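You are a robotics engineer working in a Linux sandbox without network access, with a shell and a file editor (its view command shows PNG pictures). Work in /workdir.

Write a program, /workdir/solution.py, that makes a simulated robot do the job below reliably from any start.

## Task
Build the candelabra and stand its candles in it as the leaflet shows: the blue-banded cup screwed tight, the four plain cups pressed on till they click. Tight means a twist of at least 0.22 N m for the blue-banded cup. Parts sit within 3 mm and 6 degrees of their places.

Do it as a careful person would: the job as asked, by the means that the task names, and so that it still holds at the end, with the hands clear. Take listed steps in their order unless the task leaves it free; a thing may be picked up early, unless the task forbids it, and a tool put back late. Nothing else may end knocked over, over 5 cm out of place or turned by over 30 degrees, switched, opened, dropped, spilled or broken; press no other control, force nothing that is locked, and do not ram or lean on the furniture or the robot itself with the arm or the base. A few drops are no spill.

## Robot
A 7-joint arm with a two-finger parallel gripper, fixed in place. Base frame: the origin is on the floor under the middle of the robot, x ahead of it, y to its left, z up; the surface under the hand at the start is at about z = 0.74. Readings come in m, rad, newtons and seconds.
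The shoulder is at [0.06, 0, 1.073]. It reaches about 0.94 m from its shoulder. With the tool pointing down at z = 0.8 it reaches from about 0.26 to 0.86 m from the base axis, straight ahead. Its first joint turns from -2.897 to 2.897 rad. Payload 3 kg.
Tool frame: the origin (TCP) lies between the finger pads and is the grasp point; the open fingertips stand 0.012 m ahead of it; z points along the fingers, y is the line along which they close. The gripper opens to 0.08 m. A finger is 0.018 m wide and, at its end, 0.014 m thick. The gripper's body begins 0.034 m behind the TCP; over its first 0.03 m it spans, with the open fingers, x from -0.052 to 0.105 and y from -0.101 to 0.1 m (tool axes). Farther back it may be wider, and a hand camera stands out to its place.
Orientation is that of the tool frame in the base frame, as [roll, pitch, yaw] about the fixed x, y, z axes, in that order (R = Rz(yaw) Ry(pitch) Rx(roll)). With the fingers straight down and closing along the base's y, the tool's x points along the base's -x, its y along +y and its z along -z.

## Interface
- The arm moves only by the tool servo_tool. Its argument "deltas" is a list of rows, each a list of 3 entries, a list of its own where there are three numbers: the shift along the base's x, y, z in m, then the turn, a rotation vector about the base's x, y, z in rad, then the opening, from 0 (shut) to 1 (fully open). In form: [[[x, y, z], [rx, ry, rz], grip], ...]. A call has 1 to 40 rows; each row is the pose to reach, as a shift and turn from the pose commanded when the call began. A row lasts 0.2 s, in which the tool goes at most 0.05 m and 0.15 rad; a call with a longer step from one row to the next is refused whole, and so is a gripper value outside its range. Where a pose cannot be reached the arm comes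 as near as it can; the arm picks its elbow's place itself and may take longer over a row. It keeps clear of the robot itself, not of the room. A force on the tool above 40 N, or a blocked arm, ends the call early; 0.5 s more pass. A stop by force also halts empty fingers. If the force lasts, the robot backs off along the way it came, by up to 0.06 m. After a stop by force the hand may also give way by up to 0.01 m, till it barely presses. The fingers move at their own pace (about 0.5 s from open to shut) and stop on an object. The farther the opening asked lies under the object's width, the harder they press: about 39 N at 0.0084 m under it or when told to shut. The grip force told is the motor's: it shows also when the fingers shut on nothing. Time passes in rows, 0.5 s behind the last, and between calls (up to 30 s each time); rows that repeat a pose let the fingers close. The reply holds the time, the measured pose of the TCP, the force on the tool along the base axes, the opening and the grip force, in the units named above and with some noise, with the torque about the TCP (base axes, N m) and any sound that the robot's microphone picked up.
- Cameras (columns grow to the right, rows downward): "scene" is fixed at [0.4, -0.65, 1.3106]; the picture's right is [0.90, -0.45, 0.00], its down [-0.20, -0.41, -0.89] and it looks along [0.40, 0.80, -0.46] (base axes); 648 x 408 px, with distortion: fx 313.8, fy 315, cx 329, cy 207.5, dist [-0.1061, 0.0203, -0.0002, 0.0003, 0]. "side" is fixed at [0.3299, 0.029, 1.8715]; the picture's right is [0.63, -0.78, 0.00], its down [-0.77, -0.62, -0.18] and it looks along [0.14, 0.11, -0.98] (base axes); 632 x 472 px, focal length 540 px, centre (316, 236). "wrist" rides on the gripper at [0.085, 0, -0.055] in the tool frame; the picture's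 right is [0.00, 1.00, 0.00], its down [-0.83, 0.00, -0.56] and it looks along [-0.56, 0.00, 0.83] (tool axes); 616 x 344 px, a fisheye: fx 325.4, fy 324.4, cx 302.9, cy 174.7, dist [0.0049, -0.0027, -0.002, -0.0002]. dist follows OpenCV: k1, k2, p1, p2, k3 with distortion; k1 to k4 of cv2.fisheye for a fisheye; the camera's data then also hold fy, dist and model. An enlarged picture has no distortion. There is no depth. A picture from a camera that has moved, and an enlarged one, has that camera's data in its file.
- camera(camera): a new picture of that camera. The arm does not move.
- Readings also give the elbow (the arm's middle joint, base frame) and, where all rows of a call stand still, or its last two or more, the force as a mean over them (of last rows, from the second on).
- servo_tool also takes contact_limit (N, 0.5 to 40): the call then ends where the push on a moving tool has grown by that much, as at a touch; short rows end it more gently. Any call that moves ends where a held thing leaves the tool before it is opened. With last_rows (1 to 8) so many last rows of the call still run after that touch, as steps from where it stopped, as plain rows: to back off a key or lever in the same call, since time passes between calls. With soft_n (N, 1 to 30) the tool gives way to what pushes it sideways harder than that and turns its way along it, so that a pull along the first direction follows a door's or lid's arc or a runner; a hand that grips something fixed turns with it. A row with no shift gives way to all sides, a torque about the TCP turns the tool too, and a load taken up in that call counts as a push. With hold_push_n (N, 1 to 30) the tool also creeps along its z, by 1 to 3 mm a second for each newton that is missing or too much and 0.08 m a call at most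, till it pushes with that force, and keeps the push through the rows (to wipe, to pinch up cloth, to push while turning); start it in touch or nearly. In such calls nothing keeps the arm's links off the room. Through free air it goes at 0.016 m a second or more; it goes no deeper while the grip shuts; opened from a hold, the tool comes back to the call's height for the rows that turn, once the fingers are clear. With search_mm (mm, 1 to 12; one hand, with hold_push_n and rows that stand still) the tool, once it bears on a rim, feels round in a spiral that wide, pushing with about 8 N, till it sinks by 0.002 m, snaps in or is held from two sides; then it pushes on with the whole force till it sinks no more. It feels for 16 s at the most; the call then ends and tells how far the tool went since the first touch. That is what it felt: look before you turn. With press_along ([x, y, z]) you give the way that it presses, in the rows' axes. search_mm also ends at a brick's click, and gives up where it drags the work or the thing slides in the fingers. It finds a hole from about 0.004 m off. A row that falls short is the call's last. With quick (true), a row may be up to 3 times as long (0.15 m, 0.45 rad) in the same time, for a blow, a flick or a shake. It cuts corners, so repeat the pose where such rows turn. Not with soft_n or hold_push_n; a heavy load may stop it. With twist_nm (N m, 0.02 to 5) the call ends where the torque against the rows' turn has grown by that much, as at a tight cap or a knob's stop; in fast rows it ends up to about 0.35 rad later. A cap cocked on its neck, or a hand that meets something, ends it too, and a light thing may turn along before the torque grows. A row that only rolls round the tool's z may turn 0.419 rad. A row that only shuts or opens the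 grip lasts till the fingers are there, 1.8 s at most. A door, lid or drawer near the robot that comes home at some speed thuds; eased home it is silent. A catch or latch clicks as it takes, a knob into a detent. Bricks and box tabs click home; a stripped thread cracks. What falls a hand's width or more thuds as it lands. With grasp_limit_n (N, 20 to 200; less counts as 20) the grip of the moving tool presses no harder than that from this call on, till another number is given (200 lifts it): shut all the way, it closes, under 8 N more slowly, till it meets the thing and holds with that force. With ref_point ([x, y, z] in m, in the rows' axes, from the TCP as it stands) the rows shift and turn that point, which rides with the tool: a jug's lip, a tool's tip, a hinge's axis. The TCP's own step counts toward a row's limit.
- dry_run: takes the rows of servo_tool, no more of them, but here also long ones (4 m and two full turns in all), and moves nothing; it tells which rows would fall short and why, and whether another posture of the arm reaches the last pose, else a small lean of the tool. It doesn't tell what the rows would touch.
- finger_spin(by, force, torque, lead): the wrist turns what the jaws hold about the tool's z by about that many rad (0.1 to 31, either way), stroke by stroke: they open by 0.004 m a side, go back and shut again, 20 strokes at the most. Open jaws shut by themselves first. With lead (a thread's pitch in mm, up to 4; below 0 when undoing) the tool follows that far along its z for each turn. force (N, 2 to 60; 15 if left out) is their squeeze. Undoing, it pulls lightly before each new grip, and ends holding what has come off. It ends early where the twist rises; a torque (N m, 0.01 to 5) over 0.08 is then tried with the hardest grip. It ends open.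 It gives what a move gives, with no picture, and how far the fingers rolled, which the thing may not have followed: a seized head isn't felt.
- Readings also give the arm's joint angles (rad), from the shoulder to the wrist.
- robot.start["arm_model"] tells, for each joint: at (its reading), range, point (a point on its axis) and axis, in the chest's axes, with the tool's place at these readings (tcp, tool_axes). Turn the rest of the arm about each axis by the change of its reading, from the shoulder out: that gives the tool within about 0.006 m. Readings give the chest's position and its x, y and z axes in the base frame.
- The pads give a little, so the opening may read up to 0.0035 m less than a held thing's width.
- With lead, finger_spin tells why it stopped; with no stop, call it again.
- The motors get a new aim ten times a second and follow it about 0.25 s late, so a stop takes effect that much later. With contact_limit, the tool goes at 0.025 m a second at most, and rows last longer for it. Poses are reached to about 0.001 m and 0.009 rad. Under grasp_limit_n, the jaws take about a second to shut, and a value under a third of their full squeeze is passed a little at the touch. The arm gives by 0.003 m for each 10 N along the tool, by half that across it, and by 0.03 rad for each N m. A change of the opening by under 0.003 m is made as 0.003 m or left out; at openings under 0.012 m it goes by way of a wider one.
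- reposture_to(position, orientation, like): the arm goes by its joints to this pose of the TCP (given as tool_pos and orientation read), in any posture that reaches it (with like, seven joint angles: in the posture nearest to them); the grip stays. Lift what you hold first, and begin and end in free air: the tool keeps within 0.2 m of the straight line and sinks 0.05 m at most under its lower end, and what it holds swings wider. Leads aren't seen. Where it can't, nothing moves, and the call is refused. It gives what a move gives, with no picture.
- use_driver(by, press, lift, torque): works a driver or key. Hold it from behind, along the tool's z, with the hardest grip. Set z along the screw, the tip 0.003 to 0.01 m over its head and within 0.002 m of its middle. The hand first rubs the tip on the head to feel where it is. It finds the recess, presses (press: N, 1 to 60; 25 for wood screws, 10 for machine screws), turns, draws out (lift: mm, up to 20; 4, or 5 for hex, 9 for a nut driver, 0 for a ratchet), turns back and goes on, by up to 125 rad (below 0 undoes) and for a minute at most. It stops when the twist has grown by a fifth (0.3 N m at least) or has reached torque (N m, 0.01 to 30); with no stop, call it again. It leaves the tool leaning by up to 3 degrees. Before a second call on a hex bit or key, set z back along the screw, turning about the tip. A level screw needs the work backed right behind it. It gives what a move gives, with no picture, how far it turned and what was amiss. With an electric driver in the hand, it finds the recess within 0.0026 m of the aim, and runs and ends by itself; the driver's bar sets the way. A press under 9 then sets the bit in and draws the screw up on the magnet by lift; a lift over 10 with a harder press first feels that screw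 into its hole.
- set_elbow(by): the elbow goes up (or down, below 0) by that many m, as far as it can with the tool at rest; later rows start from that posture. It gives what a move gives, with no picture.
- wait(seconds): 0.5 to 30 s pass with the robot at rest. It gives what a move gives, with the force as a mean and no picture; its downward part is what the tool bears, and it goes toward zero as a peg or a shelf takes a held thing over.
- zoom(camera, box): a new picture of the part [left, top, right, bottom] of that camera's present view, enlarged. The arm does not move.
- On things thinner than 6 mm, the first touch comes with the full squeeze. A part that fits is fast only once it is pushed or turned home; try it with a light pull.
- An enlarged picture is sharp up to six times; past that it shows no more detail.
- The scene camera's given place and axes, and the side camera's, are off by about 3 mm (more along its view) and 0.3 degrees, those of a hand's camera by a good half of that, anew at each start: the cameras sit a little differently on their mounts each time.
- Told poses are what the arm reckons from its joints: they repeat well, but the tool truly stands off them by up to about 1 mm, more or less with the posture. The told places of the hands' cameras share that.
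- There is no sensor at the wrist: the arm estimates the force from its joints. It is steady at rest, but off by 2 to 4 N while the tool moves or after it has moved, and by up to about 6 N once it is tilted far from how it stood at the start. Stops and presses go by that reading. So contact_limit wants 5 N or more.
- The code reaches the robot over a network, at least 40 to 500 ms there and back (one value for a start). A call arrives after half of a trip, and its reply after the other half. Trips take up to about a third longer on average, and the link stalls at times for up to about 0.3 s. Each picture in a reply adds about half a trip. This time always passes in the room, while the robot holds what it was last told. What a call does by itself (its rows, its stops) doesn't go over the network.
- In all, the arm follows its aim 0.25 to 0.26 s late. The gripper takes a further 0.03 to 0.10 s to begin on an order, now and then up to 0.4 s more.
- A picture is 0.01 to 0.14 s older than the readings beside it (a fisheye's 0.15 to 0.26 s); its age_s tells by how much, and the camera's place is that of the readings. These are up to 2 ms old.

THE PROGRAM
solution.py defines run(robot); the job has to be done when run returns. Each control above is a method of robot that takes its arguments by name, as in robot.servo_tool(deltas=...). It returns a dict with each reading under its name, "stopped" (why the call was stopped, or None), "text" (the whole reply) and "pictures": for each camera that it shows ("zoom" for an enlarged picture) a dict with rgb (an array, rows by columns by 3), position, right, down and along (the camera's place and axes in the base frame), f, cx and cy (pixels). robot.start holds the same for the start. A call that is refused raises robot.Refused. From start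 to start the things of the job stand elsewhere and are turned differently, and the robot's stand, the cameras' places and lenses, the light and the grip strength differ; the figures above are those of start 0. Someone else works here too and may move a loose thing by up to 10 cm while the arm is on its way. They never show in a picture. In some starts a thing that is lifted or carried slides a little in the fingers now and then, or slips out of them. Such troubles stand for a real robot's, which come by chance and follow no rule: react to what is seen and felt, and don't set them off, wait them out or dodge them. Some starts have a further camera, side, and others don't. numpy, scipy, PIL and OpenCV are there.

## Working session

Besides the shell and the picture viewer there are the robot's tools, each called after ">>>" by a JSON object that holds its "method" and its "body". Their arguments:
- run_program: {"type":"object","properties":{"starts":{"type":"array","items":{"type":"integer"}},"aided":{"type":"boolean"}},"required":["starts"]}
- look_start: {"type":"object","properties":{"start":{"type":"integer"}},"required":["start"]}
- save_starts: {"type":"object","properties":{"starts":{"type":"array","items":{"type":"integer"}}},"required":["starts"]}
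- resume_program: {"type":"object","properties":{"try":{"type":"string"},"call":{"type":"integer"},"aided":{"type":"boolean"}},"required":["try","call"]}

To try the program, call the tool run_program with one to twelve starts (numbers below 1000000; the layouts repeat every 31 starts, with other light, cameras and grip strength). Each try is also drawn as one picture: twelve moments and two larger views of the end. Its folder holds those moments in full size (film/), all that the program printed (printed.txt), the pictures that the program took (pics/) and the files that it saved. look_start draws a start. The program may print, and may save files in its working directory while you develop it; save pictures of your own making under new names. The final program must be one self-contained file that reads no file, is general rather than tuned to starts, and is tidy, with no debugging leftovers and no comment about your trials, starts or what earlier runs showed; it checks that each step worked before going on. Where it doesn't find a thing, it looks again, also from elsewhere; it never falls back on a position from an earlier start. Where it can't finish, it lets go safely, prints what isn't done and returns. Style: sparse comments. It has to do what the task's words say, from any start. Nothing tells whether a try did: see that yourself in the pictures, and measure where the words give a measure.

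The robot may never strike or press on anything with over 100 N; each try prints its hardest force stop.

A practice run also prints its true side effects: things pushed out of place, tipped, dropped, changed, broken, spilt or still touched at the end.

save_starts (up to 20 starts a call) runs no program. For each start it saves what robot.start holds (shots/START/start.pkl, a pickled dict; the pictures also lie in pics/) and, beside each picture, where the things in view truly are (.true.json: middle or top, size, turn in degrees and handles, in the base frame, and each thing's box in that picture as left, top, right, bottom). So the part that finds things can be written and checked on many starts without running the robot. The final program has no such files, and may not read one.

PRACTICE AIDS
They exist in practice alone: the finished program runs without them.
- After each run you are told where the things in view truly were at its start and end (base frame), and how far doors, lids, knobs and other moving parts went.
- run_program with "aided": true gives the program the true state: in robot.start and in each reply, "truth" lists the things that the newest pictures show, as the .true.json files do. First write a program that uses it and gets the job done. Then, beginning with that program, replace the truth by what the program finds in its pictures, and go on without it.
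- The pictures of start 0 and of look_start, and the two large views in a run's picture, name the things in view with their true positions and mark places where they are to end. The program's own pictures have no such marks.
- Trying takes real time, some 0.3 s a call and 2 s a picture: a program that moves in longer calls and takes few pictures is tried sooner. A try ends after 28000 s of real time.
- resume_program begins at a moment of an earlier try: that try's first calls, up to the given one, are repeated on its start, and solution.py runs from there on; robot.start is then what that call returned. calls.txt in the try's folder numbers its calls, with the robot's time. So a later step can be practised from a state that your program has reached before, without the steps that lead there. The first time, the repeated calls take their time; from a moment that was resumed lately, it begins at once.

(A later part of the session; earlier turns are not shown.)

View /workdir/runs/002_start0/film.png

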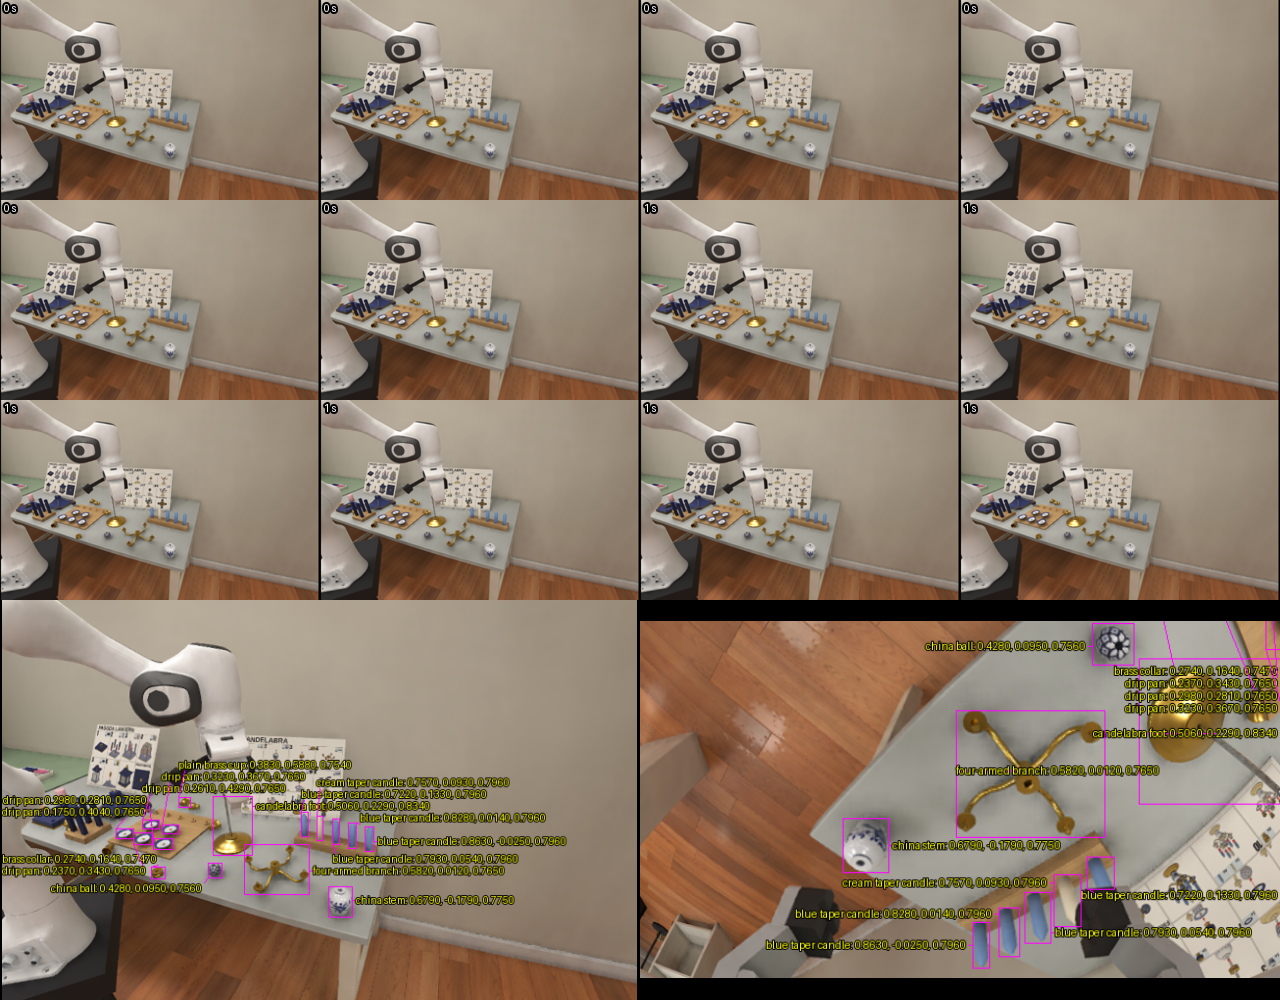

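View /workdir/runs/002_start0/pics/001_zoom.png

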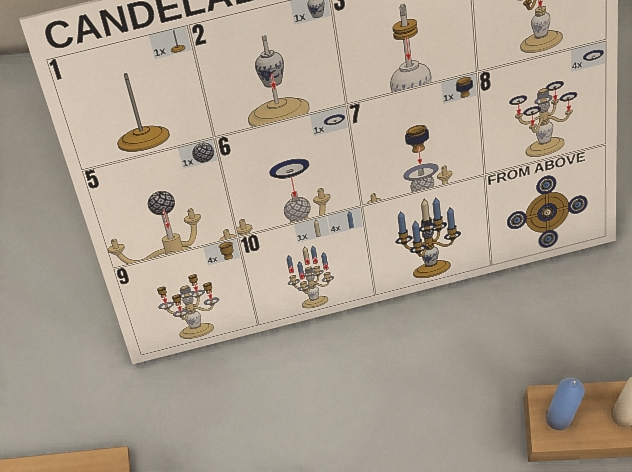

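View /workdir/runs/002_start0/pics/003_zoom.png

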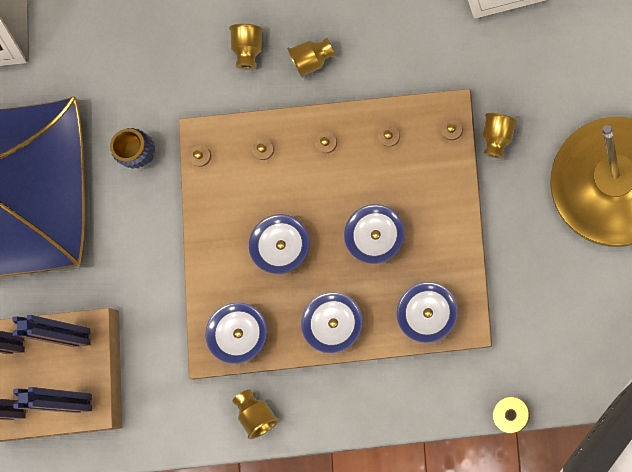

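View /workdir/runs/002_start0/pics/005_zoom.png

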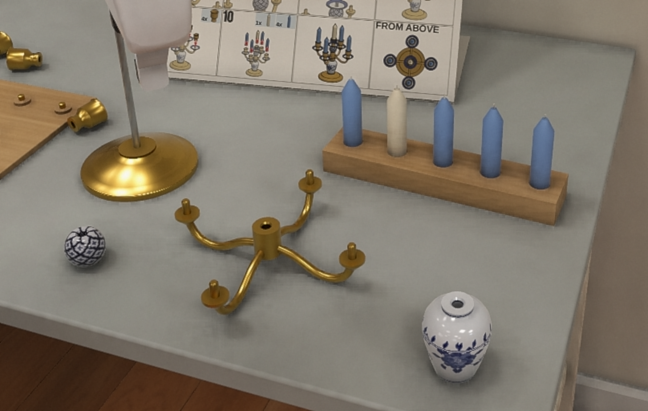

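```bash
cd /workdir; mkdir -p dev; cat > dev/mont.py <<'EOF'
import pickle, numpy as np, cv2, sys
for cam in ['side','scene','wrist']:
    ims=[]
    for s in range(16):
        d=pickle.load(open(f'shots/{s}/start.pkl','rb'))
        if cam in d['pictures']:
            im=d['pictures'][cam]['rgb'][:,:,::-1].copy()
            print(s,cam,im.shape,{k:(np.round(v,3).tolist() if not isinstance(v,str) else v) for k,v in d['pictures'][cam].items() if k!='rgb'})
            im=cv2.resize(im,(640,int(im.shape[0]*640/im.shape[1])))
        else:
            print(s,cam,'none'); im=np.zeros((400,640,3),np.uint8)
        c=np.zeros((480 if cam=='side' else 410,640,3),np.uint8); h=min(im.shape[0],c.shape[0]); c[:h]=im[:h]
        cv2.putText(c,str(s),(5,25),0,1,(0,255,0),2)
        ims.append(c)
    for k in range(3):
        sub=ims[k*6:k*6+6]
        while len(sub)<6: sub.append(np.zeros_like(ims[0]))
        cv2.imwrite(f'dev/m_{cam}_{k}.png',np.vstack([np.hstack(sub[:3]),np.hstack(sub[3:])]))
for s in range(16):
    d=pickle.load(open(f'shots/{s}/start.pkl','rb'))
    print(s,d['tool_pos'],d['orientation'],d['joint angles'],d['chest position'],d['chest axes'])
EOF
python3 dev/mont.py
```

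```text
0 side (472, 632, 3) {'position': [0.33, 0.029, 1.872], 'right': [0.627, -0.779, 0.0], 'down': [-0.767, -0.617, -0.178], 'along': [0.139, 0.112, -0.984], 'f': 540.0, 'cx': 316.0, 'cy': 236.0, 'age_s': 0.031}
1 side (472, 632, 3) {'position': [0.693, 0.4, 1.833], 'right': [-0.56, 0.828, 0.0], 'down': [0.793, 0.536, -0.288], 'along': [-0.239, -0.162, -0.958], 'f': 567.5, 'cx': 316.0, 'cy': 236.0, 'age_s': 0.101}
2 side (472, 632, 3) {'position': [0.397, 0.088, 1.867], 'right': [0.928, -0.372, 0.0], 'down': [-0.358, -0.895, -0.266], 'along': [0.099, 0.247, -0.964], 'f': 589.3, 'cx': 316.0, 'cy': 236.0, 'age_s': 0.103}
3 side (472, 632, 3) {'position': [0.394, 0.708, 1.82], 'right': [-0.999, -0.033, 0.0], 'down': [-0.032, 0.958, -0.285], 'along': [0.01, -0.285, -0.958], 'f': 435.0, 'cx': 316.0, 'cy': 236.0, 'age_s': 0.036}
4 side (472, 632, 3) {'position': [0.328, 0.004, 1.813], 'right': [0.824, -0.566, 0.0], 'down': [-0.534, -0.778, -0.332], 'along': [0.188, 0.273, -0.943], 'f': 619.0, 'cx': 316.0, 'cy': 236.0, 'age_s': 0.045}
5 side (472, 632, 3) {'position': [0.396, 0.025, 1.841], 'right': [-0.529, -0.849, 0.0], 'down': [-0.816, 0.508, -0.275], 'along': [0.234, -0.146, -0.961], 'f': 545.7, 'cx': 316.0, 'cy': 236.0, 'age_s': 0.081}
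6 side (472, 632, 3) {'position': [0.583, 0.297, 1.869], 'right': [0.932, -0.362, 0.0], 'down': [-0.361, -0.93, -0.075], 'along': [0.027, 0.07, -0.997], 'f': 540.7, 'cx': 316.0, 'cy': 236.0, 'age_s': 0.06}
7 side (472, 632, 3) {'position': [0.297, 0.468, 2.171], 'right': [-0.835, -0.551, 0.0], 'down': [-0.54, 0.819, -0.194], 'along': [0.107, -0.162, -0.981], 'f': 607.3, 'cx': 316.0, 'cy': 236.0, 'age_s': 0.047}
8 side (472, 632, 3) {'position': [0.658, 0.562, 1.824], 'right': [-0.854, 0.52, 0.0], 'down': [0.495, 0.814, -0.304], 'along': [-0.158, -0.26, -0.952], 'f': 629.7, 'cx': 316.0, 'cy': 236.0, 'age_s': 0.081}
9 side (472, 632, 3) {'position': [0.243, 0.212, 1.83], 'right': [0.295, -0.955, 0.0], 'down': [-0.947, -0.293, -0.131], 'along': [0.125, 0.039, -0.991], 'f': 445.0, 'cx': 316.0, 'cy': 236.0, 'age_s': 0.114}
10 side (472, 632, 3) {'position': [0.43, 0.332, 1.852], 'right': [0.725, 0.689, 0.0], 'down': [0.685, -0.72, -0.108], 'along': [-0.074, 0.078, -0.994], 'f': 459.5, 'cx': 316.0, 'cy': 236.0, 'age_s': 0.136}
11 side (472, 632, 3) {'position': [0.337, 0.306, 1.879], 'right': [0.245, -0.97, 0.0], 'down': [-0.957, -0.242, -0.161], 'along': [0.156, 0.04, -0.987], 'f': 562.9, 'cx': 316.0, 'cy': 236.0, 'age_s': 0.055}
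12 side (472, 632, 3) {'position': [0.254, 0.198, 1.865], 'right': [0.673, -0.74, 0.0], 'down': [-0.716, -0.651, -0.253], 'along': [0.187, 0.17, -0.968], 'f': 554.1, 'cx': 316.0, 'cy': 236.0, 'age_s': 0.041}
13 side (472, 632, 3) {'position': [0.448, -0.054, 2.152], 'right': [0.994, -0.105, 0.0], 'down': [-0.102, -0.962, -0.254], 'along': [0.027, 0.253, -0.967], 'f': 648.4, 'cx': 316.0, 'cy': 236.0, 'age_s': 0.056}
14 side (472, 632, 3) {'position': [0.192, 0.222, 1.813], 'right': [0.178, -0.984, 0.0], 'down': [-0.938, -0.17, -0.302], 'along': [0.298, 0.054, -0.953], 'f': 512.8, 'cx': 316.0, 'cy': 236.0, 'age_s': 0.051}
15 side (472, 632, 3) {'position': [0.344, 0.427, 1.84], 'right': [-0.749, -0.662, 0.0], 'down': [-0.648, 0.734, -0.203], 'along': [0.134, -0.152, -0.979], 'f': 413.5, 'cx': 316.0, 'cy': 236.0, 'age_s': 0.044}
0 scene (408, 648, 3) {'position': [0.4, -0.65, 1.311], 'right': [0.895, -0.446, 0.0], 'down': [-0.204, -0.41, -0.889], 'along': [0.396, 0.795, -0.459], 'f': 313.8, 'cx': 329.0, 'cy': 207.5, 'fy': 315.0, 'dist': [-0.106, 0.02, -0.0, 0.0, 0.0], 'model': 'radial', 'age_s': 0.022}
1 scene (408, 648, 3) {'position': [0.22, -0.65, 1.311], 'right': [0.972, -0.233, 0.0], 'down': [-0.136, -0.567, -0.812], 'along': [0.19, 0.79, -0.583], 'f': 367.8, 'cx': 329.0, 'cy': 207.5, 'fy': 369.2, 'dist': [-0.106, 0.02, -0.0, 0.0, 0.0], 'model': 'radial', 'age_s': 0.091}
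2 scene (408, 648, 3) {'position': [0.4, -0.5, 1.471], 'right': [0.894, -0.449, 0.0], 'down': [-0.326, -0.65, -0.686], 'along': [0.308, 0.614, -0.727], 'f': 327.7, 'cx': 329.0, 'cy': 207.5, 'fy': 328.9, 'dist': [-0.106, 0.02, -0.0, 0.0, 0.0], 'model': 'radial', 'age_s': 0.084}
3 scene (408, 648, 3) {'position': [0.4, -0.5, 1.47], 'right': [0.988, 0.156, 0.0], 'down': [0.114, -0.725, -0.679], 'along': [-0.106, 0.671, -0.734], 'f': 372.3, 'cx': 329.0, 'cy': 207.5, 'fy': 373.7, 'dist': [-0.106, 0.02, -0.0, 0.0, 0.0], 'model': 'radial', 'age_s': 0.034}
4 scene (408, 648, 3) {'position': [0.4, -0.5, 1.471], 'right': [0.999, 0.043, 0.0], 'down': [0.026, -0.597, -0.802], 'along': [-0.035, 0.801, -0.598], 'f': 357.1, 'cx': 329.0, 'cy': 207.5, 'fy': 358.4, 'dist': [-0.106, 0.02, -0.0, 0.0, 0.0], 'model': 'radial', 'age_s': 0.035}
5 scene (408, 648, 3) {'position': [0.22, -0.5, 1.311], 'right': [0.24, -0.971, 0.0], 'down': [-0.62, -0.154, -0.769], 'along': [0.747, 0.185, -0.639], 'f': 257.6, 'cx': 329.0, 'cy': 207.5, 'fy': 258.5, 'dist': [-0.106, 0.02, -0.0, 0.0, 0.0], 'model': 'radial', 'age_s': 0.102}
6 scene (408, 648, 3) {'position': [0.22, -0.5, 1.311], 'right': [0.996, -0.089, 0.0], 'down': [-0.05, -0.557, -0.829], 'along': [0.073, 0.826, -0.56], 'f': 320.3, 'cx': 329.0, 'cy': 207.5, 'fy': 321.5, 'dist': [-0.106, 0.02, -0.0, 0.0, 0.0], 'model': 'radial', 'age_s': 0.058}
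7 scene (408, 648, 3) {'position': [0.4, -0.5, 1.471], 'right': [1.0, 0.003, 0.0], 'down': [0.002, -0.611, -0.792], 'along': [-0.002, 0.792, -0.611], 'f': 380.1, 'cx': 329.0, 'cy': 207.5, 'fy': 381.5, 'dist': [-0.106, 0.02, -0.0, 0.0, 0.0], 'model': 'radial', 'age_s': 0.051}
8 scene (408, 648, 3) {'position': [0.4, -0.5, 1.311], 'right': [0.932, -0.363, 0.0], 'down': [-0.122, -0.315, -0.941], 'along': [0.341, 0.877, -0.338], 'f': 335.4, 'cx': 329.0, 'cy': 207.5, 'fy': 336.6, 'dist': [-0.106, 0.02, -0.0, 0.0, 0.0], 'model': 'radial', 'age_s': 0.043}
9 scene (408, 648, 3) {'position': [0.4, -0.5, 1.471], 'right': [0.973, 0.23, 0.0], 'down': [0.167, -0.708, -0.686], 'along': [-0.158, 0.668, -0.727], 'f': 304.7, 'cx': 329.0, 'cy': 207.5, 'fy': 305.8, 'dist': [-0.106, 0.02, -0.0, 0.0, 0.0], 'model': 'radial', 'age_s': 0.103}
10 scene (408, 648, 3) {'position': [0.4, -0.65, 1.471], 'right': [0.996, 0.09, 0.0], 'down': [0.021, -0.235, -0.972], 'along': [-0.088, 0.968, -0.236], 'f': 311.7, 'cx': 329.0, 'cy': 207.5, 'fy': 312.9, 'dist': [-0.106, 0.02, -0.0, 0.0, 0.0], 'model': 'radial', 'age_s': 0.129}
11 scene (408, 648, 3) {'position': [0.4, -0.5, 1.311], 'right': [0.794, -0.608, 0.0], 'down': [-0.342, -0.447, -0.827], 'along': [0.502, 0.657, -0.563], 'f': 293.1, 'cx': 329.0, 'cy': 207.5, 'fy': 294.1, 'dist': [-0.106, 0.02, -0.0, 0.0, 0.0], 'model': 'radial', 'age_s': 0.071}
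12 scene (408, 648, 3) {'position': [0.05, 0.5, 1.471], 'right': [-0.765, -0.644, 0.0], 'down': [-0.596, 0.708, -0.378], 'along': [0.244, -0.289, -0.926], 'f': 301.1, 'cx': 329.0, 'cy': 207.5, 'fy': 302.2, 'dist': [-0.106, 0.02, -0.0, 0.0, 0.0], 'model': 'radial', 'age_s': 0.039}
13 scene (408, 648, 3) {'position': [0.22, 0.5, 1.471], 'right': [-0.932, -0.364, 0.0], 'down': [-0.329, 0.842, -0.427], 'along': [0.155, -0.398, -0.904], 'f': 257.6, 'cx': 329.0, 'cy': 207.5, 'fy': 258.5, 'dist': [-0.106, 0.02, -0.0, 0.0, 0.0], 'model': 'radial', 'age_s': 0.08}
14 scene (408, 648, 3) {'position': [0.22, -0.65, 1.311], 'right': [0.82, -0.572, 0.0], 'down': [-0.251, -0.36, -0.898], 'along': [0.514, 0.737, -0.439], 'f': 319.8, 'cx': 329.0, 'cy': 207.5, 'fy': 321.0, 'dist': [-0.106, 0.02, -0.0, 0.0, 0.0], 'model': 'radial', 'age_s': 0.038}
15 scene (408, 648, 3) {'position': [0.22, -0.65, 1.471], 'right': [0.982, -0.189, 0.0], 'down': [-0.12, -0.624, -0.772], 'along': [0.146, 0.758, -0.635], 'f': 364.5, 'cx': 329.0, 'cy': 207.5, 'fy': 365.8, 'dist': [-0.106, 0.02, -0.0, 0.0, 0.0], 'model': 'radial', 'age_s': 0.065}
0 wrist (344, 616, 3) {'position': [0.397, -0.064, 1.089], 'right': [0.002, 1.0, -0.0], 'down': [0.827, -0.001, 0.562], 'along': [0.562, -0.001, -0.827], 'f': 325.4, 'cx': 302.9, 'cy': 174.7, 'fy': 324.4, 'dist': [0.005, -0.003, -0.002, -0.0], 'model': 'fisheye', 'age_s': 0.186}
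1 wrist (344, 616, 3) {'position': [0.371, 0.303, 1.091], 'right': [0.0, 1.0, 0.001], 'down': [0.827, -0.001, 0.562], 'along': [0.562, 0.0, -0.827], 'f': 325.4, 'cx': 302.9, 'cy': 174.7, 'fy': 324.4, 'dist': [0.005, -0.003, -0.002, -0.0], 'model': 'fisheye', 'age_s': 0.212}
2 wrist (344, 616, 3) {'position': [0.083, 0.382, 1.077], 'right': [0.001, 1.0, 0.001], 'down': [0.826, -0.002, 0.564], 'along': [0.564, 0.0, -0.826], 'f': 325.4, 'cx': 302.9, 'cy': 174.7, 'fy': 324.4, 'dist': [0.005, -0.003, -0.002, -0.0], 'model': 'fisheye', 'age_s': 0.17}
3 wrist (344, 616, 3) {'position': [0.292, 0.35, 1.069], 'right': [-0.001, 1.0, -0.0], 'down': [0.828, 0.001, 0.561], 'along': [0.561, 0.0, -0.828], 'f': 325.4, 'cx': 302.9, 'cy': 174.7, 'fy': 324.4, 'dist': [0.005, -0.003, -0.002, -0.0], 'model': 'fisheye', 'age_s': 0.247}
4 wrist (344, 616, 3) {'position': [0.266, 0.436, 1.122], 'right': [0.001, 1.0, 0.0], 'down': [0.828, -0.001, 0.562], 'along': [0.562, -0.0, -0.828], 'f': 325.4, 'cx': 302.9, 'cy': 174.7, 'fy': 324.4, 'dist': [0.005, -0.003, -0.002, -0.0], 'model': 'fisheye', 'age_s': 0.176}
5 wrist (344, 616, 3) {'position': [0.312, 0.097, 1.141], 'right': [-0.002, 1.0, -0.001], 'down': [0.827, 0.002, 0.562], 'along': [0.562, -0.0, -0.827], 'f': 325.4, 'cx': 302.9, 'cy': 174.7, 'fy': 324.4, 'dist': [0.005, -0.003, -0.002, -0.0], 'model': 'fisheye', 'age_s': 0.256}
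6 wrist (344, 616, 3) {'position': [0.371, 0.178, 1.134], 'right': [0.003, 1.0, 0.002], 'down': [0.829, -0.003, 0.56], 'along': [0.56, -0.0, -0.829], 'f': 325.4, 'cx': 302.9, 'cy': 174.7, 'fy': 324.4, 'dist': [0.005, -0.003, -0.002, -0.0], 'model': 'fisheye', 'age_s': 0.209}
7 wrist (344, 616, 3) {'position': [0.279, 0.36, 1.144], 'right': [-0.0, 1.0, -0.002], 'down': [0.827, 0.001, 0.562], 'along': [0.562, -0.002, -0.827], 'f': 325.4, 'cx': 302.9, 'cy': 174.7, 'fy': 324.4, 'dist': [0.005, -0.003, -0.002, -0.0], 'model': 'fisheye', 'age_s': 0.158}
8 wrist (344, 616, 3) {'position': [0.284, 0.315, 1.094], 'right': [-0.0, 1.0, -0.001], 'down': [0.828, 0.0, 0.561], 'along': [0.561, -0.001, -0.828], 'f': 325.4, 'cx': 302.9, 'cy': 174.7, 'fy': 324.4, 'dist': [0.005, -0.003, -0.002, -0.0], 'model': 'fisheye', 'age_s': 0.165}
9 wrist (344, 616, 3) {'position': [0.294, 0.298, 1.096], 'right': [-0.001, 1.0, 0.002], 'down': [0.825, -0.0, 0.565], 'along': [0.565, 0.002, -0.825], 'f': 325.4, 'cx': 302.9, 'cy': 174.7, 'fy': 324.4, 'dist': [0.005, -0.003, -0.002, -0.0], 'model': 'fisheye', 'age_s': 0.198}
10 wrist (344, 616, 3) {'position': [0.338, 0.336, 1.121], 'right': [-0.001, 1.0, 0.001], 'down': [0.827, 0.0, 0.562], 'along': [0.562, 0.001, -0.827], 'f': 325.4, 'cx': 302.9, 'cy': 174.7, 'fy': 324.4, 'dist': [0.005, -0.003, -0.002, -0.0], 'model': 'fisheye', 'age_s': 0.204}
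11 wrist (344, 616, 3) {'position': [0.407, -0.042, 1.083], 'right': [0.0, 1.0, 0.0], 'down': [0.827, -0.0, 0.563], 'along': [0.563, -0.0, -0.827], 'f': 325.4, 'cx': 302.9, 'cy': 174.7, 'fy': 324.4, 'dist': [0.005, -0.003, -0.002, -0.0], 'model': 'fisheye', 'age_s': 0.257}
12 wrist (344, 616, 3) {'position': [0.324, 0.127, 1.086], 'right': [-0.002, 1.0, -0.0], 'down': [0.827, 0.001, 0.562], 'along': [0.562, 0.001, -0.827], 'f': 325.4, 'cx': 302.9, 'cy': 174.7, 'fy': 324.4, 'dist': [0.005, -0.003, -0.002, -0.0], 'model': 'fisheye', 'age_s': 0.22}
13 wrist (344, 616, 3) {'position': [0.37, -0.084, 1.123], 'right': [-0.0, 1.0, -0.0], 'down': [0.827, 0.0, 0.562], 'along': [0.562, -0.0, -0.827], 'f': 325.4, 'cx': 302.9, 'cy': 174.7, 'fy': 324.4, 'dist': [0.005, -0.003, -0.002, -0.0], 'model': 'fisheye', 'age_s': 0.172}
14 wrist (344, 616, 3) {'position': [0.327, 0.116, 1.055], 'right': [-0.0, 1.0, 0.0], 'down': [0.827, -0.0, 0.562], 'along': [0.562, 0.001, -0.827], 'f': 325.4, 'cx': 302.9, 'cy': 174.7, 'fy': 324.4, 'dist': [0.005, -0.003, -0.002, -0.0], 'model': 'fisheye', 'age_s': 0.198}
15 wrist (344, 616, 3) {'position': [0.421, 0.189, 1.044], 'right': [-0.001, 1.0, -0.0], 'down': [0.826, 0.001, 0.564], 'along': [0.564, 0.0, -0.826], 'f': 325.4, 'cx': 302.9, 'cy': 174.7, 'fy': 324.4, 'dist': [0.005, -0.003, -0.002, -0.0], 'model': 'fisheye', 'age_s': 0.172}
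0 [0.4815, -0.0654, 1.0353] [-3.141, -0.002, 3.14] [-0.133, -0.321, -0.021, 2.513, -0.007, 0.951, -0.147] [0.0002, -0.0001, 1.073] [[1.0, 0.0002, 0.0], [-0.0002, 1.0, 0.0], [0.0, 0.0, 1.0]]
1 [0.4553, 0.3038, 1.0371] [-3.141, 0.0, -3.141] [0.654, -0.108, 0.0, 2.286, 0.0, 0.962, 0.656] [0.0001, 0.0002, 1.0728] [[1.0, 0.0002, 0.0], [-0.0002, 1.0, 0.0], [0.0, 0.0, 1.0]]
2 [0.1683, 0.3833, 1.0231] [3.14, 0.0, -3.141] [1.269, -0.396, 0.026, 2.616, 0.012, 0.92, 1.286] [-0.0001, 0.0001, 1.0731] [[1.0, 0.0002, 0.0], [-0.0002, 1.0, 0.0], [0.0, 0.0, 1.0]]
3 [0.3772, 0.351, 1.0153] [3.141, 0.0, -3.141] [0.833, -0.152, 0.003, 2.398, 0.0, 0.895, 0.834] [-0.0, 0.0001, 1.073] [[1.0, 0.0002, 0.0], [-0.0002, 1.0, 0.0], [0.0, 0.0, 1.0]]
4 [0.3507, 0.4362, 1.068] [3.142, 0.0, 3.142] [0.977, -0.065, 0.005, 2.154, 0.0, 1.052, 0.983] [-0.0001, 0.0001, 1.073] [[1.0, 0.0, 0.0], [0.0, 1.0, 0.0], [0.0, 0.0, 1.0]]
5 [0.3981, 0.0958, 1.0876] [-3.141, 0.0, -3.142] [0.272, -0.634, 0.003, 2.627, 0.002, 1.15, 0.274] [0.0, -0.0001, 1.0729] [[1.0, 0.0, 0.0], [0.0, 1.0, 0.0], [0.0, 0.0, 1.0]]
6 [0.457, 0.178, 1.0804] [3.14, -0.002, 3.138] [0.417, -0.346, 0.003, 2.414, 0.003, 1.075, 0.422] [-0.0001, -0.0, 1.073] [[1.0, 0.0002, 0.0], [-0.0002, 1.0, 0.0], [0.0, 0.0, 1.0]]
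7 [0.3647, 0.3584, 1.0901] [-3.14, -0.001, 3.141] [0.864, -0.244, 0.002, 2.292, 0.0, 1.098, 0.866] [-0.0, -0.0001, 1.0729] [[1.0, 0.0002, 0.0], [-0.0002, 1.0, 0.0], [0.0, 0.0, 1.0]]
8 [0.3672, 0.3146, 1.0398] [-3.141, 0.0, 3.141] [0.792, -0.286, 0.005, 2.468, 0.002, 0.96, 0.796] [0.0001, 0.0001, 1.0728] [[1.0, 0.0002, 0.0], [-0.0002, 1.0, 0.0], [0.0, 0.0, 1.0]]
9 [0.3799, 0.2968, 1.0423] [-3.142, 0.002, -3.14] [0.745, -0.3, 0.003, 2.475, 0.0, 0.967, 0.745] [0.0001, -0.0001, 1.073] [[1.0, 0.0002, 0.0], [-0.0002, 1.0, 0.0], [0.0, 0.0, 1.0]]
10 [0.4246, 0.3355, 1.0671] [-3.141, 0.002, -3.14] [0.744, -0.15, 0.0, 2.253, 0.0, 1.037, 0.744] [-0.0, -0.0001, 1.073] [[1.0, 0.0002, 0.0], [-0.0002, 1.0, 0.0], [0.0, 0.0, 1.0]]
11 [0.4924, -0.0405, 1.0292] [3.142, 0.0, -3.141] [-0.072, -0.288, -0.021, 2.499, -0.007, 0.932, -0.087] [-0.0001, -0.0, 1.0731] [[1.0, 0.0002, 0.0], [-0.0002, 1.0, 0.0], [0.0, 0.0, 1.0]]
12 [0.4099, 0.1269, 1.0317] [-3.142, 0.0, -3.138] [0.335, -0.497, 0.012, 2.676, 0.007, 0.963, 0.339] [0.0003, -0.0, 1.073] [[1.0, 0.0, 0.0], [0.0, 1.0, 0.0], [0.0, 0.0, 1.0]]
13 [0.4553, -0.0826, 1.0695] [3.141, 0.0, -3.14] [-0.19, -0.436, -0.014, 2.524, -0.007, 1.054, -0.202] [0.0001, -0.0001, 1.0729] [[1.0, 0.0, 0.0], [0.0, 1.0, 0.0], [0.0, 0.0, 1.0]]
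14 [0.4131, 0.1174, 1.0018] [3.141, 0.0, 3.141] [0.302, -0.449, 0.019, 2.721, 0.01, 0.869, 0.312] [-0.0002, 0.0001, 1.0731] [[1.0, 0.0, 0.0], [0.0, 1.0, 0.0], [0.0, 0.0, 1.0]]
15 [0.5063, 0.1905, 0.9901] [3.141, 0.0, 3.141] [0.398, -0.079, 0.005, 2.388, 0.0, 0.833, 0.403] [-0.0001, 0.0, 1.0729] [[1.0, 0.0002, 0.0], [-0.0002, 1.0, 0.0], [0.0, 0.0, 1.0]]
```

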